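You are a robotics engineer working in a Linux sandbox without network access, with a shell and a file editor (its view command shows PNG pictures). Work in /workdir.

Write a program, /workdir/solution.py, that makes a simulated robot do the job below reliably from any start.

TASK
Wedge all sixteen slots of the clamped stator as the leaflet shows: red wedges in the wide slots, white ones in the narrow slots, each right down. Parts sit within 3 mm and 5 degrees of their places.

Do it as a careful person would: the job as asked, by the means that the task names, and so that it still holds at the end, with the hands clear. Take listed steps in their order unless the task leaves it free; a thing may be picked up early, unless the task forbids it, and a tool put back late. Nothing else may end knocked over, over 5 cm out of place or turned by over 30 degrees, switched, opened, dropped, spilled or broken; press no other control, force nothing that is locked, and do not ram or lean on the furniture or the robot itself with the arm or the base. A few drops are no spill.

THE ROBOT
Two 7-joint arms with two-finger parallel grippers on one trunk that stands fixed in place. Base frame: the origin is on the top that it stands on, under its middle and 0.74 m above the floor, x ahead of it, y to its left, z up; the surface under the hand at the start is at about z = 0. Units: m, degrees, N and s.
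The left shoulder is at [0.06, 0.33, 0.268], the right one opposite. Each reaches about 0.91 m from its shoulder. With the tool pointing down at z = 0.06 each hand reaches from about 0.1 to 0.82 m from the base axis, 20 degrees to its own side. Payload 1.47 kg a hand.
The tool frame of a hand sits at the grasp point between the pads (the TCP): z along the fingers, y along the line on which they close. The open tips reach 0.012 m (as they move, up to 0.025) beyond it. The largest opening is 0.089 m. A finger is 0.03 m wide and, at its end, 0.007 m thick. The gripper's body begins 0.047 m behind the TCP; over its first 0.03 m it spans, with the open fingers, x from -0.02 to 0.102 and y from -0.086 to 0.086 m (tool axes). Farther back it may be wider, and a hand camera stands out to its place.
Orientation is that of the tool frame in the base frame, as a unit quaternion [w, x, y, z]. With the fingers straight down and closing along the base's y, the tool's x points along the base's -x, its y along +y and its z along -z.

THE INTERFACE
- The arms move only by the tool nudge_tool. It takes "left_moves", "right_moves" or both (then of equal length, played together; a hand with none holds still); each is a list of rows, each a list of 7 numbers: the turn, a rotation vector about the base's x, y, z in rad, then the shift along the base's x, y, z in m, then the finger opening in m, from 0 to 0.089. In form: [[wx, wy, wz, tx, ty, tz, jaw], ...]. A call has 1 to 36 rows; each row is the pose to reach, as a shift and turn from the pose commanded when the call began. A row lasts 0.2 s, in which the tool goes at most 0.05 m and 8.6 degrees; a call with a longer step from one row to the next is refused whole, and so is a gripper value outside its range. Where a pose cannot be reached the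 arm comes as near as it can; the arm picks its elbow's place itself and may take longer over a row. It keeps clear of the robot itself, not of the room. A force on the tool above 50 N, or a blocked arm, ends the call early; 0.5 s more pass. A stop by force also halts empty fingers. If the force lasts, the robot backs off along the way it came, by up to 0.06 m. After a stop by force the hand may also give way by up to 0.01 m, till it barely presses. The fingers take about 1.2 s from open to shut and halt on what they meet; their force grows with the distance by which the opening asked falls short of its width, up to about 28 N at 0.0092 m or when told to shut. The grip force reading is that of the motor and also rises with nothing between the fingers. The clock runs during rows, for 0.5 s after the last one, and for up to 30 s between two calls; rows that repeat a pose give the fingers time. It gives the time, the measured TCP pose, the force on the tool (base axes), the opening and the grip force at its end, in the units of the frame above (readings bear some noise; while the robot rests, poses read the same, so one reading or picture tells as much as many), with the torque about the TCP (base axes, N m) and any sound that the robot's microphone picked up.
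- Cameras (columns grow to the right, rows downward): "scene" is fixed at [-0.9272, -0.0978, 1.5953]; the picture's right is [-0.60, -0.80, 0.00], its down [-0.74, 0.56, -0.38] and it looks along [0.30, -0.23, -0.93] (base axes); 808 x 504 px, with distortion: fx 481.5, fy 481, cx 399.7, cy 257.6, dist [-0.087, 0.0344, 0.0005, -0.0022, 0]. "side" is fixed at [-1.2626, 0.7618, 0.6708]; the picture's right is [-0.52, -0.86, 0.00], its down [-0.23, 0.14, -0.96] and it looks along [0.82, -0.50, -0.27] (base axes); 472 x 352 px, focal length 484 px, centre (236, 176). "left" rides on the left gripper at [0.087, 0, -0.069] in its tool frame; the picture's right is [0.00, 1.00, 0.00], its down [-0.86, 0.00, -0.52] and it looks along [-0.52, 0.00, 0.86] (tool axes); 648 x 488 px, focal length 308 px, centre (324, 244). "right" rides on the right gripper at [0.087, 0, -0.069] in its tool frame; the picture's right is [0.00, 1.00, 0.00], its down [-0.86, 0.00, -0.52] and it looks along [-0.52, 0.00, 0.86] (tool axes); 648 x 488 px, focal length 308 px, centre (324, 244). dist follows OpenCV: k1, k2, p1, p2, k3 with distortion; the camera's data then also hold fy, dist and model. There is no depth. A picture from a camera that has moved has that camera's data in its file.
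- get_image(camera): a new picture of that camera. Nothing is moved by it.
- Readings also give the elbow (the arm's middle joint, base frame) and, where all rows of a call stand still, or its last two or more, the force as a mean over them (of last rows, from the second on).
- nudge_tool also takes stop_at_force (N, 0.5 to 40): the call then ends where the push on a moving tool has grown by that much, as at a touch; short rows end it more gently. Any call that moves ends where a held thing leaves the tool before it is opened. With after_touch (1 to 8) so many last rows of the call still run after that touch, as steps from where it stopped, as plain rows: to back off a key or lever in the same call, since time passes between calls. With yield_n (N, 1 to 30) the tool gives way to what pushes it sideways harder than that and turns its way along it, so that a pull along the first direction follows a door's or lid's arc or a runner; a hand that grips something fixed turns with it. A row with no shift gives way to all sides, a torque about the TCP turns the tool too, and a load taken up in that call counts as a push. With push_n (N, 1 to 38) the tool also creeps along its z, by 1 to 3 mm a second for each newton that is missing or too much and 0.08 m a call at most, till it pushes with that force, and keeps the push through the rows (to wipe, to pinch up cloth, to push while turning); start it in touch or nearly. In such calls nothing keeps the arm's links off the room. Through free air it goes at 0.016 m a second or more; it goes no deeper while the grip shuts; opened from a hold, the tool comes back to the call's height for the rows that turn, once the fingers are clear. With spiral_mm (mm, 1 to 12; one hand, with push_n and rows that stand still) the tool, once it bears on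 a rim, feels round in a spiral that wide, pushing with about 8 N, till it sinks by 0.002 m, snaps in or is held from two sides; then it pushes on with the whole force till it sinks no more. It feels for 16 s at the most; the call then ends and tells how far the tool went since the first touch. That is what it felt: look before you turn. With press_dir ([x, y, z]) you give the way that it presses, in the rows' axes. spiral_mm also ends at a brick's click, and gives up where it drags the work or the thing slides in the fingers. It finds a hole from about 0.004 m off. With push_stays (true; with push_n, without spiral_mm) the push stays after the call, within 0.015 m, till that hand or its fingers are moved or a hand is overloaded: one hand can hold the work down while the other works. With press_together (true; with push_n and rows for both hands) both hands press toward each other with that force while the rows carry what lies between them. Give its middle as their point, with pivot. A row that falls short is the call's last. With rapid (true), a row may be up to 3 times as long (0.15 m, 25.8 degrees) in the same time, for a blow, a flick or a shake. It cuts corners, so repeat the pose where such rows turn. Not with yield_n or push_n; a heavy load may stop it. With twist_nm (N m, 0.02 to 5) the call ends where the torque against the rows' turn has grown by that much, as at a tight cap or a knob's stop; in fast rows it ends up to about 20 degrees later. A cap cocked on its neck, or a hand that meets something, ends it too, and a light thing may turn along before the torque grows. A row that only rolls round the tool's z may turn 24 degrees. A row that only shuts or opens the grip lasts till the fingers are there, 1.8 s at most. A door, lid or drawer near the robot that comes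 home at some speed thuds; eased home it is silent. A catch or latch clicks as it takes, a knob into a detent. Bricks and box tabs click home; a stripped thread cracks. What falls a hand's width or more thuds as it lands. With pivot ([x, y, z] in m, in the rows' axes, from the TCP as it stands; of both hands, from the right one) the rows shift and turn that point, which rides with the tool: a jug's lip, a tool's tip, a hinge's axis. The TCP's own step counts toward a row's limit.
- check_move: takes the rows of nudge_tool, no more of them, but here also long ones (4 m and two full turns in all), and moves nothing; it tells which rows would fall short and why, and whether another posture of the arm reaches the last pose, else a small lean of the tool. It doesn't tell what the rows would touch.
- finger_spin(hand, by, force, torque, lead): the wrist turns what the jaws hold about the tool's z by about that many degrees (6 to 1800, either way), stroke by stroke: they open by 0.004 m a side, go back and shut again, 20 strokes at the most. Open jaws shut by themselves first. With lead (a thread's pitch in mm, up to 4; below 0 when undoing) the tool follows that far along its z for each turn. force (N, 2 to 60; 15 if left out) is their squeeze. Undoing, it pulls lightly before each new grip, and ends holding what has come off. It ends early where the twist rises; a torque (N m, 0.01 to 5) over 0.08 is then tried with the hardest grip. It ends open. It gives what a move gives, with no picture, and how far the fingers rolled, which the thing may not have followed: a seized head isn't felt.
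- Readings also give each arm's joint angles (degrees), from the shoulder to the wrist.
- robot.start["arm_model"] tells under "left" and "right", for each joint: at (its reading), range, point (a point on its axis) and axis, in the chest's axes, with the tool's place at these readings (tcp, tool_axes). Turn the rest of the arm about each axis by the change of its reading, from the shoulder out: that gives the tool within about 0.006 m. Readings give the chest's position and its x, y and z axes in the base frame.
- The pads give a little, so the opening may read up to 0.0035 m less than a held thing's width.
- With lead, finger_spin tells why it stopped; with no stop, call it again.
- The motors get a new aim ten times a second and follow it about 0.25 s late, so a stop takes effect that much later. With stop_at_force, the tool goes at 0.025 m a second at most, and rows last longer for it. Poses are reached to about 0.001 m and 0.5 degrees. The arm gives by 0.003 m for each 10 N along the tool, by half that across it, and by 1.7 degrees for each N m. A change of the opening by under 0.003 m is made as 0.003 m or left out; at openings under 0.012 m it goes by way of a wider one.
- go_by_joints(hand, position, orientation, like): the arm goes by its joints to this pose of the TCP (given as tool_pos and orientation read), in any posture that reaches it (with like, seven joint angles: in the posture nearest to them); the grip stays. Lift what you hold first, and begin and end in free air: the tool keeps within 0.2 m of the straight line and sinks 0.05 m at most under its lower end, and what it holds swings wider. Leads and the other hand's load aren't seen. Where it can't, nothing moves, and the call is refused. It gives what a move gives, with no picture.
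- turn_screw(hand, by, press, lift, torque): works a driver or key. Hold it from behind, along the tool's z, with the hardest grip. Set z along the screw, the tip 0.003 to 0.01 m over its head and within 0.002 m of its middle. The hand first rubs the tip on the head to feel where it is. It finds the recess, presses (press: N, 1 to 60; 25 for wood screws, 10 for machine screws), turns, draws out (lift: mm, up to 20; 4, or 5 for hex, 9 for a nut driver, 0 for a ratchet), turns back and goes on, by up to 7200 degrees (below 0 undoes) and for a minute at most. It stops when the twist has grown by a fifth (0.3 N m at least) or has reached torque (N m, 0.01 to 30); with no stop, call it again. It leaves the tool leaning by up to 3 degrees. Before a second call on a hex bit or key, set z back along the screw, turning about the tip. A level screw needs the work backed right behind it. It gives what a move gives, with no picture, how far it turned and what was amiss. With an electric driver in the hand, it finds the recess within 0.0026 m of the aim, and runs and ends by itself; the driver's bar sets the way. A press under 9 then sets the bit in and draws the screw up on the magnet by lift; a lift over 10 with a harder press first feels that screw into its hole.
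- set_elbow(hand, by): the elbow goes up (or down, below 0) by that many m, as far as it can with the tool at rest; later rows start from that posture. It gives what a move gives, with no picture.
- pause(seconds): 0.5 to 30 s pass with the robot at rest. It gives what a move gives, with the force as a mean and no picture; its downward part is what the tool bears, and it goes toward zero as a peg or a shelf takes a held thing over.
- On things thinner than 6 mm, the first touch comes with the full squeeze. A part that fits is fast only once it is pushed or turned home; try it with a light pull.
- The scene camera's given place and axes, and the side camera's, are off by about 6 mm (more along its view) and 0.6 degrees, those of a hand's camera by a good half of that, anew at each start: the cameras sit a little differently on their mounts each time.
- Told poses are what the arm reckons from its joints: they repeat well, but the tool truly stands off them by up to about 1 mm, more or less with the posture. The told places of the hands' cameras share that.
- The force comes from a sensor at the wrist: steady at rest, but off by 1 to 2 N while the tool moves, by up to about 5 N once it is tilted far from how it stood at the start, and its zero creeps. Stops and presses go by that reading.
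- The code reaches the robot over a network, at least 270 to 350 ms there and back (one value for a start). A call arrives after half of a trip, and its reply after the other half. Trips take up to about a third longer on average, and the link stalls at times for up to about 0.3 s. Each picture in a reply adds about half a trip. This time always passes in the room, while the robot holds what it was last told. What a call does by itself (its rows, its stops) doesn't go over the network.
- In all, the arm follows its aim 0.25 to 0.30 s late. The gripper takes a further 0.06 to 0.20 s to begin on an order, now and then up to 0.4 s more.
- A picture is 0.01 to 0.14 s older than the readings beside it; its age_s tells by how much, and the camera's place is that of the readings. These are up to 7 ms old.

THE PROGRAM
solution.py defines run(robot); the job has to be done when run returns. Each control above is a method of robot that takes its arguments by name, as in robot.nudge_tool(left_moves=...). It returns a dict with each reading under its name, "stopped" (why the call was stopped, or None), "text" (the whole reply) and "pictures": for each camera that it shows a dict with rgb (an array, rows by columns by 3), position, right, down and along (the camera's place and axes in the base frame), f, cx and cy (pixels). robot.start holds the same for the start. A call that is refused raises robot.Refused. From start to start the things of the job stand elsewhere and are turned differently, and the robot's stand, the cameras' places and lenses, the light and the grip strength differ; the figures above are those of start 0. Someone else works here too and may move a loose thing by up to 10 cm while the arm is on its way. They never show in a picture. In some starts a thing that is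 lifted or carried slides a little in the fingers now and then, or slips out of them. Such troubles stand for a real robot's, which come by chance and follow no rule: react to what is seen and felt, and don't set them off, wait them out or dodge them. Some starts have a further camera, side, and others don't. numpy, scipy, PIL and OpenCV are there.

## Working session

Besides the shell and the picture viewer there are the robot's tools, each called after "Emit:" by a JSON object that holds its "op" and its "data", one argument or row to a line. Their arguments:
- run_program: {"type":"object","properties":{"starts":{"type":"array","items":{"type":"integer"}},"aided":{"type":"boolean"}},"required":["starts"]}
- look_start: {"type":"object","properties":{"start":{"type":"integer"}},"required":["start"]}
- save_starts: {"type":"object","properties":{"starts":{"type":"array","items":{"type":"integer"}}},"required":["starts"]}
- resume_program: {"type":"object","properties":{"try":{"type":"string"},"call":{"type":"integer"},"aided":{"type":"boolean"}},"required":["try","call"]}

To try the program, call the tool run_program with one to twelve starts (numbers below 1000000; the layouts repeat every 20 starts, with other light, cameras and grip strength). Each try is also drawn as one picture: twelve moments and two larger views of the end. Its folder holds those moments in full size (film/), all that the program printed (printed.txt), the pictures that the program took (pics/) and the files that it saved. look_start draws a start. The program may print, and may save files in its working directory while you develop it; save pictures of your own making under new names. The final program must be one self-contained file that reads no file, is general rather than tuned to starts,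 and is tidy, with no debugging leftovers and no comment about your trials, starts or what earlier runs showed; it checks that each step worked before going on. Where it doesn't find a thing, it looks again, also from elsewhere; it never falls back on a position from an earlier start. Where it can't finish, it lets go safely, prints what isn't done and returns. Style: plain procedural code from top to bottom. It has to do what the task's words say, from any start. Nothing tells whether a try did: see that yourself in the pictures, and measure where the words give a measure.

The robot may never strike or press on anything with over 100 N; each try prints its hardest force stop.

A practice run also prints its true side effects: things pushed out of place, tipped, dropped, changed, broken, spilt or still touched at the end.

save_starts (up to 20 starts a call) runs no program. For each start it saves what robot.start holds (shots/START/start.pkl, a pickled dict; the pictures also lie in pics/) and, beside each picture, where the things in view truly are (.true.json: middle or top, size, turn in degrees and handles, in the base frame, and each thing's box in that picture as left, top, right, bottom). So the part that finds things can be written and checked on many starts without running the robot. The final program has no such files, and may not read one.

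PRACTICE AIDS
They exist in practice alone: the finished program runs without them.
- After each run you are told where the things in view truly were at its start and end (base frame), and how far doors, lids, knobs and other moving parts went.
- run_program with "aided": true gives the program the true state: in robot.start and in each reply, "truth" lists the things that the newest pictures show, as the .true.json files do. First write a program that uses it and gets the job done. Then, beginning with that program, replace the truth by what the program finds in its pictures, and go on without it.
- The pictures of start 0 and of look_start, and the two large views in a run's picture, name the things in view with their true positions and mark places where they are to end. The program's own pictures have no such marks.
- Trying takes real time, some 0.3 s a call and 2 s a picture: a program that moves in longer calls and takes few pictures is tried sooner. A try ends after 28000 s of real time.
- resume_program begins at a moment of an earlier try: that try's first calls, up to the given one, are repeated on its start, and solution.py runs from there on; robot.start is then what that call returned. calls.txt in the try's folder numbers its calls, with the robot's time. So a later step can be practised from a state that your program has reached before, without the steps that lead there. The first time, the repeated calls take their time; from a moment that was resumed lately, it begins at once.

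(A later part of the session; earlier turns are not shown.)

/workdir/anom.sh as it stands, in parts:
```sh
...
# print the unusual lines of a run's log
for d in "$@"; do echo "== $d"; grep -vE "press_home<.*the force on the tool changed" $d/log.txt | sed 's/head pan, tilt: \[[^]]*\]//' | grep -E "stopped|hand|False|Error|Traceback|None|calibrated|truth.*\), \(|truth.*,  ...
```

Emit:
{"op": "run_program", "data": {
  "starts": [20,21,22,23,24,25,30,31,37,38,39,34],
  "aided": true
}}

```text
start 20: the program ran to its end; ended at 1150 s after 433 calls; force stops 0; side effects: none; picture: runs/022_start20/film.png
truly, at the start (base frame, m): narrow wedge middle [0.207, -0.216, 0.026], turned -112.0 degrees; wide wedge middle [0.223, 0.112, 0.026], turned -94.0 degrees; narrow wedge middle [0.227, -0.264, 0.026], turned -112.0 degrees; wide wedge middle [0.261, 0.148, 0.026], turned -94.0 degrees; wide wedge middle [0.259, 0.11, 0.026], turned -94.0 degrees; narrow wedge middle [0.274, -0.242, 0.026], turned -112.0 degrees; narrow wedge middle [0.26, -0.278, 0.026], turned -112.0 degrees; wide wedge middle [0.297, 0.145, 0.026], turned -94.0 degrees; wide wedge middle [0.295, 0.107, 0.026], turned -94.0 degrees; narrow wedge middle [0.308, -0.255, 0.026], turned -112.0 degrees; narrow wedge middle [0.294, -0.291, 0.026], turned -112.0 degrees; stator leaflet middle [0.541, -0.116, 0.133], turned -86.0 degrees; wide wedge block middle [0.242, 0.13, 0.009], turned -94.0 degrees; narrow wedge block middle [0.251, -0.253, 0.009], turned -112.0 degrees; spinner nut middle [0.252, 0.222, 0.012], turned -90.0 degrees; fan impeller middle [0.352, 0.315, 0.011], turned -90.0 degrees
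truly, at the end (base frame, m): wide wedge middle [0.312, -0.097, 0.052], turned -102.0 degrees; wide wedge middle [0.268, -0.127, 0.052], turned -11.0 degrees; narrow wedge middle [0.254, -0.121, 0.052], turned 144.0 degrees; narrow wedge middle [0.306, -0.11, 0.052], turned 55.0 degrees; wide wedge middle [0.282, -0.127, 0.052], turned 11.0 degrees; wide wedge middle [0.238, -0.082, 0.052], turned -101.0 degrees; narrow wedge middle [0.244, -0.111, 0.052], turned -58.0 degrees; narrow wedge middle [0.296, -0.121, 0.052], turned -147.0 degrees; wide wedge middle [0.238, -0.097, 0.052], turned -79.0 degrees; wide wedge middle [0.268, -0.053, 0.052], turned 10.0 degrees; narrow wedge middle [0.254, -0.059, 0.052], turned -145.0 degrees; narrow wedge middle [0.244, -0.069, 0.052], turned 56.0 degrees; wide wedge middle [0.282, -0.053, 0.052], turned -12.0 degrees; wide wedge middle [0.312, -0.083, 0.052], turned -77.0 degrees; narrow wedge middle [0.306, -0.069, 0.052], turned -56.0 degrees; narrow wedge middle [0.296, -0.059, 0.052], turned -35.0 degrees
All eight red wedges are in and down.
All eight white wedges are in and down.

start 21: the program ran to its end; ended at 2634 s after 1060 calls; force stops 0; side effects: none; picture: runs/022_start21/film.png
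truly, at the start (base frame, m): wide wedge middle [0.257, 0.187, 0.026], turned -109.0 degrees; wide wedge middle [0.245, 0.151, 0.026], turned -109.0 degrees; narrow wedge middle [0.162, -0.215, 0.026], turned -127.0 degrees; wide wedge middle [0.291, 0.176, 0.026], turned -109.0 degrees; wide wedge middle [0.279, 0.14, 0.026], turned -109.0 degrees; narrow wedge middle [0.191, -0.237, 0.026], turned -127.0 degrees; wide wedge middle [0.325, 0.164, 0.026], turned -109.0 degrees; wide wedge middle [0.313, 0.128, 0.026], turned -109.0 degrees; narrow wedge middle [0.243, -0.228, 0.026], turned -127.0 degrees; narrow wedge middle [0.22, -0.258, 0.026], turned -127.0 degrees; wide wedge middle [0.36, 0.153, 0.026], turned -109.0 degrees; wide wedge middle [0.347, 0.117, 0.026], turned -109.0 degrees; narrow wedge middle [0.272, -0.249, 0.026], turned -127.0 degrees; narrow wedge middle [0.249, -0.28, 0.026], turned -127.0 degrees; stator leaflet middle [0.462, -0.157, 0.133], turned -89.0 degrees; wide wedge block middle [0.302, 0.152, 0.009], turned -109.0 degrees
truly, at the end (base frame, m): wide wedge middle [0.312, -0.047, 0.052], turned -101.0 degrees; wide wedge middle [0.282, -0.076, 0.052], turned 11.0 degrees; narrow wedge middle [0.244, -0.061, 0.052], turned 127.0 degrees; narrow wedge middle [0.306, -0.061, 0.052], turned 57.0 degrees; wide wedge middle [0.268, -0.077, 0.052], turned -12.0 degrees; wide wedge middle [0.238, -0.047, 0.052], turned -78.0 degrees; narrow wedge middle [0.254, -0.009, 0.052], turned 34.0 degrees; narrow wedge middle [0.296, -0.071, 0.052], turned 33.0 degrees; wide wedge middle [0.238, -0.033, 0.052], turned -101.0 degrees; wide wedge middle [0.357, -0.11, 0.002], turned -4.0 degrees; narrow wedge middle [0.296, -0.009, 0.052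], turned -36.0 degrees; narrow wedge middle [0.254, -0.071, 0.052], turned 146.0 degrees; wide wedge middle [0.282, -0.003, 0.052], turned -12.0 degrees; wide wedge middle [0.312, -0.033, 0.052], turned -79.0 degrees; narrow wedge middle [0.306, -0.019, 0.052], turned -57.0 degrees; narrow wedge middle [0.244, -0.019, 0.052], turned 56.0 degrees
Not done: 1 of the red wedges.
All eight white wedges are in and down.

start 22: the program ran to its end; ended at 995 s after 377 calls; force stops 0; side effects: none; picture: runs/022_start22/film.png
truly, at the start (base frame, m): wide wedge middle [0.152, 0.169, 0.026], turned -117.0 degrees; wide wedge middle [0.184, 0.153, 0.026], turned -117.0 degrees; wide wedge middle [0.234, 0.171, 0.026], turned -117.0 degrees; wide wedge middle [0.216, 0.137, 0.026], turned -117.0 degrees; wide wedge middle [0.266, 0.155, 0.026], turned -117.0 degrees; wide wedge middle [0.249, 0.121, 0.026], turned -117.0 degrees; narrow wedge middle [0.245, -0.201, 0.026], turned -83.0 degrees; narrow wedge middle [0.25, -0.239, 0.026], turned -83.0 degrees; stator leaflet middle [0.509, -0.143, 0.133], turned -88.0 degrees; wide wedge block middle [0.209, 0.162, 0.009], turned -117.0 degrees; spinner nut middle [0.252, 0.272, 0.012], turned -90.0 degrees; narrow wedge block middle [0.194, -0.227, 0.009], turned -83.0 degrees; small thumb nut middle [0.195, 0.287, 0.007], turned -90.0 degrees; fan impeller middle [0.352, 0.365, 0.011], turned -90.0 degrees; drive collar middle [0.248, 0.33, 0.005], turned -90.0 degrees; small thumb nut middle [0.195, 0.335, 0.007], turned -90.0 degrees
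truly, at the end (base frame, m): wide wedge middle [0.312, -0.047, 0.052], turned -101.0 degrees; wide wedge middle [0.282, -0.077, 0.052], turned 10.0 degrees; narrow wedge middle [0.296, -0.071, 0.052], turned -146.0 degrees; narrow wedge middle [0.306, -0.061, 0.052], turned -123.0 degrees; wide wedge middle [0.268, -0.077, 0.052], turned -11.0 degrees; wide wedge middle [0.238, -0.047, 0.052], turned -79.0 degrees; narrow wedge middle [0.244, -0.061, 0.052], turned -56.0 degrees; narrow wedge middle [0.254, -0.071, 0.052], turned -34.0 degrees; wide wedge middle [0.238, -0.033, 0.052], turned -102.0 degrees; wide wedge middle [0.268, -0.003, 0.052], turned -169.0 degrees; narrow wedge middle [0.255, -0.009, 0.052], turned -146.0 degrees; narrow wedge middle [0.244, -0.019, 0.052], turned -125.0 degrees; wide wedge middle [0.282, -0.003, 0.052], turned -11.0 degrees; wide wedge middle [0.312, -0.032, 0.052], turned -79.0 degrees; narrow wedge middle [0.306, -0.019, 0.052], turned -56.0 degrees; narrow wedge middle [0.296, -0.009, 0.052], turned -36.0 degrees
All eight red wedges are in and down.
All eight white wedges are in and down.

start 23: the program ran to its end; ended at 955 s after 375 calls; force stops 0; side effects: none; picture: runs/022_start23/film.png
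truly, at the start (base frame, m): narrow wedge middle [0.243, -0.187, 0.026], turned -109.0 degrees; wide wedge middle [0.266, 0.124, 0.026], turned -89.0 degrees; wide wedge middle [0.267, 0.086, 0.026], turned -89.0 degrees; narrow wedge middle [0.277, -0.199, 0.026], turned -109.0 degrees; narrow wedge middle [0.264, -0.235, 0.026], turned -109.0 degrees; wide wedge middle [0.302, 0.125, 0.026], turned -89.0 degrees; wide wedge middle [0.303, 0.087, 0.026], turned -89.0 degrees; narrow wedge middle [0.311, -0.211, 0.026], turned -109.0 degrees; narrow wedge middle [0.298, -0.247, 0.026], turned -109.0 degrees; stator leaflet middle [0.572, -0.011, 0.133], turned -82.0 degrees; narrow wedge block middle [0.253, -0.211, 0.009], turned -109.0 degrees; wide wedge block middle [0.248, 0.104, 0.009], turned -89.0 degrees; spinner nut middle [0.302, 0.272, 0.012], turned -90.0 degrees; small thumb nut middle [0.245, 0.287, 0.007], turned -90.0 degrees; drive collar middle [0.298, 0.33, 0.005], turned -90.0 degrees
truly, at the end (base frame, m): wide wedge middle [0.362, -0.047, 0.052], turned -101.0 degrees; wide wedge middle [0.318, -0.076, 0.052], turned -11.0 degrees; narrow wedge middle [0.304, -0.071, 0.052], turned -33.0 degrees; narrow wedge middle [0.356, -0.061, 0.052], turned 52.0 degrees; wide wedge middle [0.333, -0.076, 0.052], turned 11.0 degrees; wide wedge middle [0.289, -0.032, 0.052], turned -101.0 degrees; narrow wedge middle [0.296, -0.043, 0.072], turned 5.0 degrees; narrow wedge middle [0.346, -0.071, 0.052], turned -144.0 degrees; wide wedge middle [0.288, -0.048, 0.052], turned -79.0 degrees; wide wedge middle [0.332, -0.003, 0.052], turned -11.0 degrees; narrow wedge middle [0.346, -0.009, 0.052], turned -32.0 degrees; narrow wedge middle [0.203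, 0.013, 0.003], turned -90.0 degrees; wide wedge middle [0.318, -0.003, 0.052], turned -168.0 degrees; wide wedge middle [0.362, -0.033, 0.052], turned -79.0 degrees; narrow wedge middle [0.356, -0.019, 0.052], turned -57.0 degrees; narrow wedge middle [0.304, -0.009, 0.052], turned -146.0 degrees
All eight red wedges are in and down.
All eight white wedges are in and down.

start 24: the program ran to its end; ended at 1711 s after 640 calls; force stops 0; side effects: none; picture: runs/022_start24/film.png
truly, at the start (base frame, m): wide wedge middle [0.169, 0.303, 0.026], turned -117.0 degrees; wide wedge middle [0.151, 0.269, 0.026], turned -117.0 degrees; narrow wedge middle [0.141, -0.1, 0.026], turned -117.0 degrees; narrow wedge middle [0.123, -0.134, 0.026], turned -117.0 degrees; wide wedge middle [0.201, 0.287, 0.026], turned -117.0 degrees; wide wedge middle [0.183, 0.253, 0.026], turned -117.0 degrees; narrow wedge middle [0.173, -0.117, 0.026], turned -117.0 degrees; narrow wedge middle [0.156, -0.151, 0.026], turned -117.0 degrees; wide wedge middle [0.233, 0.27, 0.026], turned -117.0 degrees; wide wedge middle [0.215, 0.236, 0.026], turned -117.0 degrees; narrow wedge middle [0.205, -0.133, 0.026], turned -117.0 degrees; narrow wedge middle [0.188, -0.167, 0.026], turned -117.0 degrees; wide wedge middle [0.265, 0.254, 0.026], turned -117.0 degrees; wide wedge middle [0.247, 0.22, 0.026], turned -117.0 degrees; narrow wedge middle [0.237, -0.149, 0.026], turned -117.0 degrees; narrow wedge middle [0.22, -0.183, 0.026], turned -117.0 degrees
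truly, at the end (base frame, m): wide wedge middle [0.232, 0.023, 0.052], turned 11.0 degrees; wide wedge middle [0.262, 0.053, 0.052], turned -101.0 degrees; narrow wedge middle [0.204, 0.091, 0.052], turned -147.0 degrees; narrow wedge middle [0.246, 0.029, 0.052], turned 34.0 degrees; wide wedge middle [0.189, 0.053, 0.052], turned -79.0 degrees; wide wedge middle [0.218, 0.023, 0.052], turned -12.0 degrees; narrow wedge middle [0.246, 0.091, 0.052], turned 146.0 degrees; narrow wedge middle [0.256, 0.039, 0.052], turned 56.0 degrees; wide wedge middle [0.218, 0.096, 0.052], turned -169.0 degrees; wide wedge middle [0.188, 0.068, 0.052], turned -101.0 degrees; narrow wedge middle [0.194, 0.081, 0.052], turned 56.0 degrees; narrow wedge middle [0.204, 0.029, 0.052], turned -33.0 degrees; wide wedge middle [0.262, 0.067, 0.052], turned -78.0 degrees; wide wedge middle [0.232, 0.097, 0.052], turned -12.0 degrees; narrow wedge middle [0.256, 0.081, 0.052], turned -56.0 degrees; narrow wedge middle [0.194, 0.039, 0.052], turned -56.0 degrees
All eight red wedges are in and down.
All eight white wedges are in and down.

start 25: the program ran to its end; ended at 2097 s after 821 calls; force stops 0; side effects: none; picture: runs/022_start25/film.png
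truly, at the start (base frame, m): narrow wedge middle [0.33, -0.162, 0.026], turned -86.0 degrees; narrow wedge middle [0.333, -0.2, 0.026], turned -86.0 degrees; narrow wedge middle [0.366, -0.16, 0.026], turned -86.0 degrees; narrow wedge middle [0.369, -0.198, 0.026], turned -86.0 degrees; wide wedge middle [0.219, 0.212, 0.026], turned -79.0 degrees; wide wedge middle [0.226, 0.174, 0.026], turned -79.0 degrees; narrow wedge middle [0.402, -0.157, 0.026], turned -86.0 degrees; narrow wedge middle [0.405, -0.195, 0.026], turned -86.0 degrees; wide wedge middle [0.254, 0.219, 0.026], turned -79.0 degrees; wide wedge middle [0.261, 0.181, 0.026], turned -79.0 degrees; narrow wedge middle [0.438, -0.154, 0.026], turned -86.0 degrees; narrow wedge middle [0.441, -0.192, 0.026], turned -86.0 degrees; narrow wedge block middle [0.386, -0.177, 0.009], turned -86.0 degrees; wide wedge block middle [0.205, 0.19, 0.009], turned -79.0 degrees; spinner nut middle [0.302, 0.322, 0.012], turned -90.0 degrees; small thumb nut middle [0.245, 0.337, 0.007], turned -90.0 degrees
truly, at the end (base frame, m): wide wedge middle [0.362, 0.003, 0.052], turned 79.0 degrees; wide wedge middle [0.318, -0.027, 0.052], turned 169.0 degrees; narrow wedge middle [0.346, -0.021, 0.052], turned -146.0 degrees; narrow wedge middle [0.356, -0.011, 0.052], turned -124.0 degrees; wide wedge middle [0.332, -0.027, 0.052], turned -169.0 degrees; wide wedge middle [0.289, 0.017, 0.052], turned -101.0 degrees; narrow wedge middle [0.294, -0.011, 0.052], turned -56.0 degrees; narrow wedge middle [0.304, -0.021, 0.052], turned -33.0 degrees; wide wedge middle [0.288, 0.003, 0.052], turned -78.0 degrees; wide wedge middle [0.332, 0.047, 0.052], turned -13.0 degrees; narrow wedge middle [0.304, 0.041,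 0.052], turned -146.0 degrees; narrow wedge middle [0.294, 0.031, 0.052], turned 57.0 degrees; wide wedge middle [0.318, 0.046, 0.052], turned -169.0 degrees; wide wedge middle [0.362, 0.017, 0.052], turned -79.0 degrees; narrow wedge middle [0.356, 0.031, 0.052], turned -56.0 degrees; narrow wedge middle [0.346, 0.041, 0.052], turned -35.0 degrees
All eight red wedges are in and down.
All eight white wedges are in and down.

start 30: the program ran to its end; ended at 1161 s after 447 calls; force stops 0; side effects: none; picture: runs/022_start30/film.png
truly, at the start (base frame, m): wide wedge middle [0.302, 0.119, 0.026], turned -108.0 degrees; wide wedge middle [0.337, 0.108, 0.026], turned -108.0 degrees; wide wedge middle [0.325, 0.072, 0.026], turned -108.0 degrees; narrow wedge middle [0.301, -0.27, 0.026], turned -75.0 degrees; narrow wedge middle [0.311, -0.306, 0.026], turned -75.0 degrees; wide wedge middle [0.371, 0.097, 0.026], turned -108.0 degrees; wide wedge middle [0.36, 0.061, 0.026], turned -108.0 degrees; narrow wedge middle [0.335, -0.26, 0.026], turned -75.0 degrees; narrow wedge middle [0.345, -0.297, 0.026], turned -75.0 degrees; narrow wedge block middle [0.288, -0.293, 0.009], turned -75.0 degrees; stator leaflet middle [0.577, -0.103, 0.133], turned -95.0 degrees; wide wedge block middle [0.314, 0.095, 0.009], turned -108.0 degrees; spinner nut middle [0.302, 0.222, 0.012], turned -90.0 degrees
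truly, at the end (base frame, m): wide wedge middle [0.362, -0.097, 0.052], turned -104.0 degrees; wide wedge middle [0.332, -0.127, 0.052], turned 11.0 degrees; narrow wedge middle [0.356, -0.111, 0.052], turned -124.0 degrees; narrow wedge middle [0.346, -0.121, 0.052], turned -146.0 degrees; wide wedge middle [0.318, -0.127, 0.052], turned -11.0 degrees; wide wedge middle [0.288, -0.097, 0.052], turned -79.0 degrees; narrow wedge middle [0.304, -0.121, 0.052], turned -34.0 degrees; narrow wedge middle [0.294, -0.11, 0.052], turned -56.0 degrees; wide wedge middle [0.288, -0.083, 0.052], turned -101.0 degrees; wide wedge middle [0.318, -0.053, 0.052], turned -167.0 degrees; narrow wedge middle [0.294, -0.069, 0.052], turned -124.0 degrees; narrow wedge middle [0.304, -0.059, 0.052], turned -146.0 degrees; wide wedge middle [0.332, -0.053, 0.052], turned -13.0 degrees; wide wedge middle [0.362, -0.083, 0.052], turned -79.0 degrees; narrow wedge middle [0.346, -0.059, 0.052], turned -31.0 degrees; narrow wedge middle [0.356, -0.069, 0.052], turned -56.0 degrees
All eight red wedges are in and down.
All eight white wedges are in and down.

start 31: the program ran to its end; ended at 1107 s after 417 calls; force stops 0; side effects: none; picture: runs/022_start31/film.png
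truly, at the start (base frame, m): wide wedge middle [0.139, 0.24, 0.026], turned -71.0 degrees; wide wedge middle [0.151, 0.204, 0.026], turned -71.0 degrees; narrow wedge middle [0.215, -0.118, 0.026], turned -101.0 degrees; wide wedge middle [0.173, 0.251, 0.026], turned -71.0 degrees; wide wedge middle [0.185, 0.215, 0.026], turned -71.0 degrees; narrow wedge middle [0.258, -0.088, 0.026], turned -101.0 degrees; narrow wedge middle [0.25, -0.125, 0.026], turned -101.0 degrees; wide wedge middle [0.207, 0.263, 0.026], turned -71.0 degrees; wide wedge middle [0.22, 0.227, 0.026], turned -71.0 degrees; narrow wedge middle [0.293, -0.095, 0.026], turned -101.0 degrees; narrow wedge middle [0.285, -0.132, 0.026], turned -101.0 degrees; wide wedge middle [0.241, 0.275, 0.026], turned -71.0 degrees; wide wedge middle [0.254, 0.239, 0.026], turned -71.0 degrees; narrow wedge middle [0.328, -0.102, 0.026], turned -101.0 degrees; narrow wedge middle [0.321, -0.139, 0.026], turned -101.0 degrees; stator leaflet middle [0.525, 0.002, 0.133], turned -85.0 degrees
truly, at the end (base frame, m): wide wedge middle [0.362, 0.053, 0.052], turned 79.0 degrees; wide wedge middle [0.317, 0.024, 0.052], turned 169.0 degrees; narrow wedge middle [0.304, 0.029, 0.052], turned -34.0 degrees; narrow wedge middle [0.356, 0.039, 0.052], turned -124.0 degrees; wide wedge middle [0.332, 0.023, 0.052], turned 11.0 degrees; wide wedge middle [0.288, 0.053, 0.052], turned -79.0 degrees; narrow wedge middle [0.283, 0.074, 0.084], turned -64.0 degrees; narrow wedge middle [0.346, 0.029, 0.052], turned -146.0 degrees; wide wedge middle [0.288, 0.067, 0.052], turned -101.0 degrees; wide wedge middle [0.318, 0.097, 0.052], turned 11.0 degrees; narrow wedge middle [0.346, 0.091, 0.052], turned -31.0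 degrees; narrow wedge middle [0.294, 0.039, 0.052], turned -56.0 degrees; wide wedge middle [0.332, 0.097, 0.052], turned -11.0 degrees; wide wedge middle [0.362, 0.067, 0.052], turned -79.0 degrees; narrow wedge middle [0.356, 0.081, 0.052], turned -55.0 degrees; narrow wedge middle [0.304, 0.091, 0.052], turned -146.0 degrees
All eight red wedges are in and down.
All eight white wedges are in and down.

start 37: the program ran to its end; ended at 1190 s after 452 calls; force stops 0; side effects: none; picture: runs/022_start37/film.png
truly, at the start (base frame, m): narrow wedge middle [0.337, -0.1, 0.026], turned -113.0 degrees; narrow wedge middle [0.323, -0.135, 0.026], turned -113.0 degrees; narrow wedge middle [0.371, -0.114, 0.026], turned -113.0 degrees; narrow wedge middle [0.356, -0.149, 0.026], turned -113.0 degrees; narrow wedge middle [0.404, -0.128, 0.026], turned -113.0 degrees; narrow wedge middle [0.389, -0.163, 0.026], turned -113.0 degrees; narrow wedge middle [0.437, -0.142, 0.026], turned -113.0 degrees; narrow wedge middle [0.423, -0.177, 0.026], turned -113.0 degrees; narrow wedge block middle [0.38, -0.138, 0.009], turned -113.0 degrees; stator leaflet middle [0.585, 0.053, 0.133], turned -88.0 degrees; fan impeller middle [0.402, 0.465, 0.011], turned -90.0 degrees; wide wedge block middle [0.235, 0.208, 0.009], turned -60.0 degrees; rotor block middle [0.275, 0.505, 0.013], turned -90.0 degrees; fan motor leaflet middle [0.583, 0.63, 0.133], turned -90.0 degrees
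truly, at the end (base frame, m): wide wedge middle [0.362, 0.053, 0.052], turned 79.0 degrees; wide wedge middle [0.288, 0.053, 0.052], turned -79.0 degrees; narrow wedge middle [0.304, 0.029, 0.052], turned -35.0 degrees; narrow wedge middle [0.356, 0.04, 0.052], turned -124.0 degrees; wide wedge middle [0.332, 0.023, 0.052], turned -169.0 degrees; wide wedge middle [0.288, 0.068, 0.052], turned -101.0 degrees; narrow wedge middle [0.294, 0.081, 0.052], turned 57.0 degrees; narrow wedge middle [0.346, 0.029, 0.052], turned -146.0 degrees; wide wedge middle [0.318, 0.023, 0.052], turned -11.0 degrees; wide wedge middle [0.332, 0.097, 0.052], turned -11.0 degrees; narrow wedge middle [0.346, 0.091, 0.052], turned -33.0 degrees; narrow wedge middle [0.294, 0.039, 0.052], turned -57.0 degrees; wide wedge middle [0.318, 0.097, 0.052], turned 12.0 degrees; wide wedge middle [0.361, 0.067, 0.052], turned -78.0 degrees; narrow wedge middle [0.356, 0.081, 0.052], turned -55.0 degrees; narrow wedge middle [0.304, 0.091, 0.052], turned -146.0 degrees
All eight red wedges are in and down.
All eight white wedges are in and down.

start 38: the program ran to its end; ended at 1009 s after 377 calls; force stops 0; side effects: none; picture: runs/022_start38/film.png
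truly, at the start (base frame, m): narrow wedge middle [0.259, -0.23, 0.026], turned -115.0 degrees; narrow wedge middle [0.243, -0.264, 0.026], turned -115.0 degrees; wide wedge middle [0.26, 0.122, 0.026], turned -82.0 degrees; wide wedge middle [0.265, 0.084, 0.026], turned -82.0 degrees; narrow wedge middle [0.292, -0.245, 0.026], turned -115.0 degrees; wide wedge middle [0.295, 0.127, 0.026], turned -82.0 degrees; wide wedge middle [0.301, 0.09, 0.026], turned -82.0 degrees; narrow wedge middle [0.324, -0.26, 0.026], turned -115.0 degrees; narrow wedge middle [0.308, -0.295, 0.026], turned -115.0 degrees; wide wedge middle [0.331, 0.132, 0.026], turned -82.0 degrees; wide wedge middle [0.336, 0.095, 0.026], turned -82.0 degrees; narrow wedge middle [0.357, -0.276, 0.026], turned -115.0 degrees; narrow wedge middle [0.341, -0.31, 0.026], turned -115.0 degrees; wide wedge block middle [0.28, 0.106, 0.009], turned -82.0 degrees; stator leaflet middle [0.577, -0.129, 0.133], turned -96.0 degrees; narrow wedge block middle [0.3, -0.27, 0.009], turned -115.0 degrees
truly, at the end (base frame, m): wide wedge middle [0.362, -0.097, 0.052], turned -102.0 degrees; wide wedge middle [0.318, -0.127, 0.052], turned -11.0 degrees; narrow wedge middle [0.304, -0.121, 0.052], turned -34.0 degrees; narrow wedge middle [0.356, -0.111, 0.052], turned -123.0 degrees; wide wedge middle [0.333, -0.126, 0.052], turned 11.0 degrees; wide wedge middle [0.288, -0.083, 0.052], turned -102.0 degrees; narrow wedge middle [0.294, -0.111, 0.052], turned -57.0 degrees; narrow wedge middle [0.346, -0.121, 0.052], turned -148.0 degrees; wide wedge middle [0.288, -0.097, 0.052], turned -79.0 degrees; wide wedge middle [0.332, -0.053, 0.052], turned -11.0 degrees; narrow wedge middle [0.304, -0.059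, 0.052], turned -146.0 degrees; narrow wedge middle [0.294, -0.069, 0.052], turned -124.0 degrees; wide wedge middle [0.318, -0.053, 0.052], turned 11.0 degrees; wide wedge middle [0.362, -0.082, 0.052], turned -79.0 degrees; narrow wedge middle [0.356, -0.069, 0.052], turned -56.0 degrees; narrow wedge middle [0.346, -0.059, 0.052], turned -35.0 degrees
All eight red wedges are in and down.
All eight white wedges are in and down.

start 39: the program ran to its end; ended at 1281 s after 487 calls; force stops 0; side effects: none; picture: runs/022_start39/film.png
truly, at the start (base frame, m): wide wedge middle [0.223, 0.139, 0.026], turned -91.0 degrees; wide wedge middle [0.222, 0.101, 0.026], turned -91.0 degrees; narrow wedge middle [0.185, -0.208, 0.026], turned -87.0 degrees; narrow wedge middle [0.187, -0.246, 0.026], turned -87.0 degrees; wide wedge middle [0.259, 0.138, 0.026], turned -91.0 degrees; wide wedge middle [0.258, 0.1, 0.026], turned -91.0 degrees; narrow wedge middle [0.221, -0.206, 0.026], turned -87.0 degrees; narrow wedge middle [0.223, -0.244, 0.026], turned -87.0 degrees; wide wedge middle [0.295, 0.137, 0.026], turned -91.0 degrees; wide wedge middle [0.294, 0.099, 0.026], turned -91.0 degrees; narrow wedge middle [0.257, -0.204, 0.026], turned -87.0 degrees; narrow wedge middle [0.259, -0.242, 0.026], turned -87.0 degrees; wide wedge middle [0.331, 0.136, 0.026], turned -91.0 degrees; wide wedge middle [0.33, 0.098, 0.026], turned -91.0 degrees; narrow wedge middle [0.293, -0.202, 0.026], turned -87.0 degrees; narrow wedge middle [0.295, -0.24, 0.026], turned -87.0 degrees
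truly, at the end (base frame, m): wide wedge middle [0.312, -0.047, 0.052], turned -101.0 degrees; wide wedge middle [0.268, -0.077, 0.052], turned -11.0 degrees; narrow wedge middle [0.296, -0.071, 0.052], turned -146.0 degrees; narrow wedge middle [0.306, -0.06, 0.052], turned -124.0 degrees; wide wedge middle [0.282, -0.076, 0.052], turned 11.0 degrees; wide wedge middle [0.239, -0.047, 0.052], turned -78.0 degrees; narrow wedge middle [0.244, -0.061, 0.052], turned -55.0 degrees; narrow wedge middle [0.254, -0.071, 0.052], turned -32.0 degrees; wide wedge middle [0.238, -0.032, 0.052], turned -101.0 degrees; wide wedge middle [0.268, -0.003, 0.052], turned 11.0 degrees; narrow wedge middle [0.254, -0.009, 0.052], turned -147.0 degrees; narrow wedge middle [0.244, -0.019, 0.052], turned 56.0 degrees; wide wedge middle [0.282, -0.003, 0.052], turned -11.0 degrees; wide wedge middle [0.312, -0.033, 0.052], turned -79.0 degrees; narrow wedge middle [0.306, -0.019, 0.052], turned -56.0 degrees; narrow wedge middle [0.296, -0.009, 0.052], turned -34.0 degrees
All eight red wedges are in and down.
All eight white wedges are in and down.

start 34: the program ran to its end; ended at 825 s after 302 calls; force stops 0; side effects: none; picture: runs/022_start34/film.png
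truly, at the start (base frame, m): wide wedge middle [0.163, 0.264, 0.026], turned -103.0 degrees; wide wedge middle [0.154, 0.227, 0.026], turned -103.0 degrees; narrow wedge middle [0.186, -0.187, 0.026], turned -94.0 degrees; narrow wedge middle [0.183, -0.225, 0.026], turned -94.0 degrees; wide wedge middle [0.198, 0.256, 0.026], turned -103.0 degrees; wide wedge middle [0.189, 0.219, 0.026], turned -103.0 degrees; narrow wedge middle [0.221, -0.189, 0.026], turned -94.0 degrees; narrow wedge middle [0.219, -0.227, 0.026], turned -94.0 degrees; wide wedge middle [0.233, 0.248, 0.026], turned -103.0 degrees; wide wedge middle [0.225, 0.211, 0.026], turned -103.0 degrees; narrow wedge middle [0.257, -0.192, 0.026], turned -94.0 degrees; narrow wedge middle [0.255, -0.23, 0.026], turned -94.0 degrees; wide wedge middle [0.268, 0.24, 0.026], turned -103.0 degrees; wide wedge middle [0.26, 0.203, 0.026], turned -103.0 degrees; narrow wedge middle [0.293, -0.195, 0.026], turned -94.0 degrees; narrow wedge middle [0.291, -0.232, 0.026], turned -94.0 degrees
truly, at the end (base frame, m): wide wedge middle [0.262, 0.003, 0.052], turned -101.0 degrees; wide wedge middle [0.233, -0.027, 0.052], turned 10.0 degrees; narrow wedge middle [0.204, -0.021, 0.052], turned -34.0 degrees; narrow wedge middle [0.256, -0.011, 0.052], turned 57.0 degrees; wide wedge middle [0.217, -0.027, 0.052], turned -11.0 degrees; wide wedge middle [0.188, 0.003, 0.052], turned -79.0 degrees; narrow wedge middle [0.194, -0.011, 0.052], turned -57.0 degrees; narrow wedge middle [0.246, -0.021, 0.052], turned -147.0 degrees; wide wedge middle [0.188, 0.018, 0.052], turned -101.0 degrees; wide wedge middle [0.218, 0.047, 0.052], turned 13.0 degrees; narrow wedge middle [0.204, 0.041, 0.052], turned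 -150.0 degrees; narrow wedge middle [0.194, 0.031, 0.052], turned -123.0 degrees; wide wedge middle [0.232, 0.047, 0.052], turned -12.0 degrees; wide wedge middle [0.262, 0.017, 0.052], turned -79.0 degrees; narrow wedge middle [0.256, 0.031, 0.052], turned -57.0 degrees; narrow wedge middle [0.246, 0.041, 0.052], turned -34.0 degrees
All eight red wedges are in and down.
All eight white wedges are in and down.
```

```bash
cd /workdir; for s in 23 31; do echo == $s; awk '/DROP white/{c=1} c' runs/022_start$s/log.txt | sed 's/head pan, tilt: \[[^]]*\]//' | grep -E "DROP|truth|->|press_home<|insert_wedge<insert" | grep -v "take_wedge ->" | sed -E 's/<wedge_slots//; s/: the commanded pose.*//; s/; the commanded pose.*//; s/the force on the tool changed by as much as was asked/touch/; s/ \[-?[0-9]+(, -?[0-9]+){6}\]//; s/array//g' | uniq | cut -c1-170 | head -56; done
```

```text
== 23
DROP white 0.88 [ 0.2871 -0.0398  0.16  ]
       insert_wedge -> False
      truth [('narr', [0.295, -0.044, 0.072], 3.0, 90)]
287 734.4 nudge l travel<insert_wedge<insert_wedge [0.2937, -0.0613, 0.146] F [-0.9, 0.1, -0.1] w 0.0029  
288 image left insert_wedge<insert_wedge
      truth [('narr', [0.295, -0.044, 0.072], 3.0, 90), ('narr', [0.294, -0.061, 0.11], -56.0, 0)]
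289 737.4 nudge l insert_wedge<insert_wedge [0.2934, -0.0604, 0.1348] F [-0.6, 0.3, 0.2] w 0.0029 stopped in row 8 (left hand): touch
290 738.7 nudge l insert_wedge<insert_wedge [0.293, -0.0601, 0.1402] F [-0.2, 0.3, -0.5] w 0.0029  
291 740.8 nudge l insert_wedge<insert_wedge [0.2937, -0.0629, 0.135] F [-0.4, 0.4, 0.6] w 0.0029 stopped in row 6 (left hand): touch
292 742.1 nudge l insert_wedge<insert_wedge [0.2937, -0.0627, 0.1402] F [-0.6, 0.2, -0.3] w 0.0029  
293 744.4 nudge l insert_wedge<insert_wedge [0.2924, -0.0586, 0.1348] F [-0.8, 0.4, 0.2] w 0.0029 stopped in row 7 (left hand): touch
294 745.7 nudge l insert_wedge<insert_wedge [0.2925, -0.0586, 0.1398] F [-0.5, 0.2, -0.3] w 0.0029  
295 747.9 nudge l insert_wedge<insert_wedge [0.2923, -0.0613, 0.135] F [-0.8, 0.2, 0.3] w 0.0029 stopped in row 7 (left hand): touch
296 749.1 nudge l insert_wedge<insert_wedge [0.2925, -0.0611, 0.1398] F [-0.9, 0.3, -0.5] w 0.0029  
297 751.3 nudge l insert_wedge<insert_wedge [0.294, -0.0601, 0.1348] F [-0.6, 0.4, 0.2] w 0.0029 stopped in row 6 (left hand): touch
298 752.5 nudge l insert_wedge<insert_wedge [0.2935, -0.0598, 0.1402] F [-0.9, 0.1, -0.2] w 0.0029  
299 754.9 nudge l insert_wedge<insert_wedge [0.2947, -0.0641, 0.1347] F [-0.6, 0.4, 0.5] w 0.0029 stopped in row 7 (left hand): touch
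300 756.2 nudge l insert_wedge<insert_wedge [0.2949, -0.0638, 0.1399] F [-0.7, 0.3, -0.2] w 0.0029  
301 758.7 nudge l insert_wedge<insert_wedge [0.2918, -0.0564, 0.1347] F [-0.7, 0.0, 0.5] w 0.0029 stopped in row 8 (left hand): touch
302 760.0 nudge l insert_wedge<insert_wedge [0.2906, -0.0568, 0.14] F [-0.8, 0.4, -0.6] w 0.0029  
303 762.5 nudge l insert_wedge<insert_wedge [0.293, -0.0639, 0.1347] F [-0.5, 0.2, 0.3] w 0.0029 stopped in row 8 (left hand): touch
304 763.8 nudge l insert_wedge<insert_wedge [0.2932, -0.0633, 0.1404] F [-0.6, 0.0, -0.3] w 0.0029  
305 766.0 nudge l insert_wedge<insert_wedge [0.2954, -0.0619, 0.1346] F [-0.6, 0.0, 0.6] w 0.0029 stopped in row 6 (left hand): touch
306 767.2 nudge l insert_wedge<insert_wedge [0.2954, -0.0618, 0.1403] F [-0.5, 0.4, -0.4] w 0.0029  
307 769.7 nudge l insert_wedge<insert_wedge [0.2908, -0.0591, 0.1317] F [-0.9, 0.4, 0.1] w 0.0029 stopped in row 8 (left hand): touch
308 771.0 nudge l insert_wedge<insert_wedge [0.2906, -0.0587, 0.1405] F [-0.9, 0.0, -0.4] w 0.0029  
309 773.3 nudge l insert_wedge<insert_wedge [0.2929, -0.0579, 0.1319] F [-0.8, 0.5, 0.3] w 0.0029 stopped in row 7 (left hand): touch
310 774.6 nudge l insert_wedge<insert_wedge [0.2925, -0.0575, 0.1403] F [-0.6, 0.2, -0.3] w 0.0029  
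311 777.0 nudge l insert_wedge<insert_wedge [0.2912, -0.0622, 0.1318] F [-0.5, 0.0, 0.3] w 0.0029 stopped in row 8 (left hand): touch
312 778.3 nudge l insert_wedge<insert_wedge [0.2911, -0.0615, 0.1396] F [-0.5, 0.2, -0.3] w 0.0029  
313 780.6 nudge l insert_wedge<insert_wedge [0.2955, -0.0589, 0.1347] F [-0.9, 0.4, 0.2] w 0.0029 stopped in row 7 (left hand): touch
314 781.9 nudge l insert_wedge<insert_wedge [0.2951, -0.059, 0.1398] F [-0.8, 0.2, -0.4] w 0.0029  
315 784.4 nudge l insert_wedge<insert_wedge [0.2961, -0.0654, 0.1342] F [-0.7, 0.2, 0.1] w 0.0029 stopped in row 8 (left hand): touch
316 785.7 nudge l insert_wedge<insert_wedge [0.2963, -0.0657, 0.14] F [-0.7, 0.5, -0.5] w 0.0029  
317 788.8 nudge l insert_wedge<insert_wedge [0.2897, -0.056, 0.1317] F [-0.9, 0.0, 0.1] w 0.0029 stopped in row 11 (left hand): touch
318 790.1 nudge l insert_wedge<insert_wedge [0.2894, -0.055, 0.1402] F [-0.8, 0.3, -0.5] w 0.0029  
       insert_wedge -> False
       lay_down -> None
      truth [('narr', [0.297, -0.043, 0.072], 7.0, 90), ('narr', [0.203, 0.013, 0.003], -90.0, 90)]
339 843.6 nudge l travel<insert_wedge<insert_wedge [0.3033, -0.0717, 0.1462] F [-0.9, 0.1, -0.4] w 0.0029  
340 image left insert_wedge<insert_wedge
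      truth [('narr', [0.303, -0.071, 0.11], -34.0, 0), ('narr', [0.297, -0.043, 0.072], 7.0, 90), ('narr', [0.203, 0.013, 0.003], -90.0, 90)]
341 848.0 nudge l insert_wedge<insert_wedge [0.304, -0.0708, 0.1121] F [1.3, -2.0, -0.8] w 0.0029  
342 850.5 nudge l insert_wedge<insert_wedge [0.3033, -0.0709, 0.1367] F [-0.8, 0.2, -0.3] w 0.0127  
       insert_wedge -> True
343 854.3 nudge l press_home [0.3061, -0.0674, 0.102] F [-0.9, 0.2, 0.8] w 0.0 stopped in row 13 (left hand): touch
       press_home -> True
      truth [('narr', [0.296, -0.043, 0.072], 5.0, 90), ('narr', [0.203, 0.013, 0.003], -90.0, 90)]
349 871.7 nudge l travel<insert_wedge<insert_wedge [0.345, -0.071, 0.1458] F [-0.9, 0.5, -0.4] w 0.0029  
350 image left insert_wedge<insert_wedge
      truth [('narr', [0.296, -0.043, 0.072], 5.0, 90), ('narr', [0.345, -0.071, 0.11], -146.0, 0), ('narr', [0.203, 0.013, 0.003], -90.0, 90)]
351 875.9 nudge l insert_wedge<insert_wedge [0.3452, -0.0711, 0.1123] F [1.6, 1.3, 0.7] w 0.0029  
352 878.8 nudge l insert_wedge<insert_wedge [0.3446, -0.071, 0.1359] F [-0.8, 0.4, -0.4] w 0.0127  
       insert_wedge -> True
353 882.7 nudge l press_home [0.3433, -0.0677, 0.102] F [-0.8, 0.4, 0.5] w 0.0 stopped in row 13 (left hand): touch
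       press_home -> True
== 31
DROP white 1.02 [0.2944 0.0814 0.16  ]
       insert_wedge -> False
      truth [('narr', [0.289, 0.072, 0.089], -124.0, 26)]
370 980.2 nudge l travel<insert_wedge<insert_wedge [0.2942, 0.0406, 0.1464] F [-0.6, 0.5, -0.7] w 0.0029  
371 image left insert_wedge<insert_wedge
      truth [('narr', [0.289, 0.072, 0.089], -124.0, 26), ('narr', [0.295, 0.04, 0.111], -56.0, 0)]
372 984.6 nudge l insert_wedge<insert_wedge [0.2941, 0.0397, 0.1119] F [-1.2, 0.4, -0.6] w 0.0029  
373 987.1 nudge l insert_wedge<insert_wedge [0.2947, 0.0399, 0.1358] F [-0.6, 0.5, -1.2] w 0.0127  
       insert_wedge -> True
374 991.0 nudge l press_home [0.2981, 0.0419, 0.1021] F [-0.8, 0.7, 0.0] w 0.0 stopped in row 13 (left hand): touch
       press_home -> True
      truth [('narr', [0.289, 0.072, 0.089], -124.0, 26)]
380 1007.8 nudge l travel<insert_wedge<insert_wedge [0.3044, 0.0303, 0.1461] F [-0.7, 0.6, -0.9] w 0.0029  
381 image left insert_wedge<insert_wedge
      truth [('narr', [0.305, 0.03, 0.11], -34.0, 0), ('narr', [0.289, 0.072, 0.089], -124.0, 26)]
382 1011.2 nudge l insert_wedge<insert_wedge [0.3045, 0.0297, 0.1282] F [-0.6, 0.2, -0.7] w 0.0029 stopped in row 10 (left hand): touch
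383 1012.5 nudge l insert_wedge<insert_wedge [0.3042, 0.03, 0.1369] F [-0.7, 0.3, -1.0] w 0.0029  
384 1014.5 nudge l insert_wedge<insert_wedge [0.3069, 0.0284, 0.132] F [-0.8, 0.5, 0.0] w 0.0029 stopped in row 6 (left hand): touch
385 1015.9 nudge l insert_wedge<insert_wedge [0.3072, 0.0282, 0.1373] F [-0.3, 0.5, -1.3] w 0.0029  
386 1019.4 nudge l insert_wedge<insert_wedge [0.3035, 0.0303, 0.1124] F [1.2, -2.0, 0.2] w 0.0029  
387 1022.1 nudge l insert_wedge<insert_wedge [0.3028, 0.0305, 0.1357] F [-0.4, 0.4, -1.2] w 0.0127  
       insert_wedge -> True
388 1025.8 nudge l press_home [0.3068, 0.033, 0.1022] F [-0.6, 1.0, 0.3] w 0.0 stopped in row 13 (left hand): touch
       press_home -> True
      truth [('narr', [0.289, 0.072, 0.089], -124.0, 26)]
394 1042.7 nudge l travel<insert_wedge<insert_wedge [0.3457, 0.0298, 0.1459] F [-0.5, 0.3, -0.7] w 0.0029  
395 image left insert_wedge<insert_wedge
      truth [('narr', [0.289, 0.072, 0.089], -124.0, 26), ('narr', [0.345, 0.029, 0.11], -146.0, 0)]
396 1047.0 nudge l insert_wedge<insert_wedge [0.3462, 0.0297, 0.1125] F [0.6, 0.1, -0.3] w 0.0029  
397 1049.6 nudge l insert_wedge<insert_wedge [0.3457, 0.0301, 0.1366] F [-0.7, 0.3, -0.8] w 0.0127  
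       insert_wedge -> True
398 1053.7 nudge l press_home [0.3443, 0.0322, 0.1023] F [-1.1, 0.5, 0.3] w 0.0 stopped in row 13 (left hand): touch
       press_home -> True
      truth [('narr', [0.289, 0.072, 0.089], -124.0, 26)]
404 1069.4 nudge l travel<insert_wedge<insert_wedge [0.3557, 0.0395, 0.1459] F [-0.6, 0.1, -0.9] w 0.0029  
405 image left insert_wedge<insert_wedge
      truth [('narr', [0.355, 0.038, 0.11], -124.0, 0), ('narr', [0.289, 0.072, 0.089], -124.0, 26)]
406 1074.0 nudge l insert_wedge<insert_wedge [0.3564, 0.0402, 0.1109] F [-0.5, 0.2, -0.8] w 0.0029  
407 1076.7 nudge l insert_wedge<insert_wedge [0.3563, 0.0396, 0.1359] F [-0.6, 0.4, -1.3] w 0.0127  
       insert_wedge -> True
408 1080.6 nudge l press_home [0.3536, 0.0414, 0.1022] F [-0.6, 0.5, -0.3] w 0.0 stopped in row 13 (left hand): touch
       press_home -> True
      truth [('narr', [0.289, 0.072, 0.089], -124.0, 26)]
       filled_slots -> {0, 1, 2, 3, 4, 5, 6, 7, 8, 9, 10, 11, 12, 13, 14, 15}
412 1094.5 nudge l press_home<check_slots [0.2996, 0.0781, 0.1059] F [-0.5, 0.2, -0.7] w 0.0 stopped in row 18 (left hand): touch
413 1096.0 nudge l press_home<check_slots [0.2994, 0.0778, 0.1021] F [1.3, 0.1, 6.4] w 0.0  
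       press_home -> True
```

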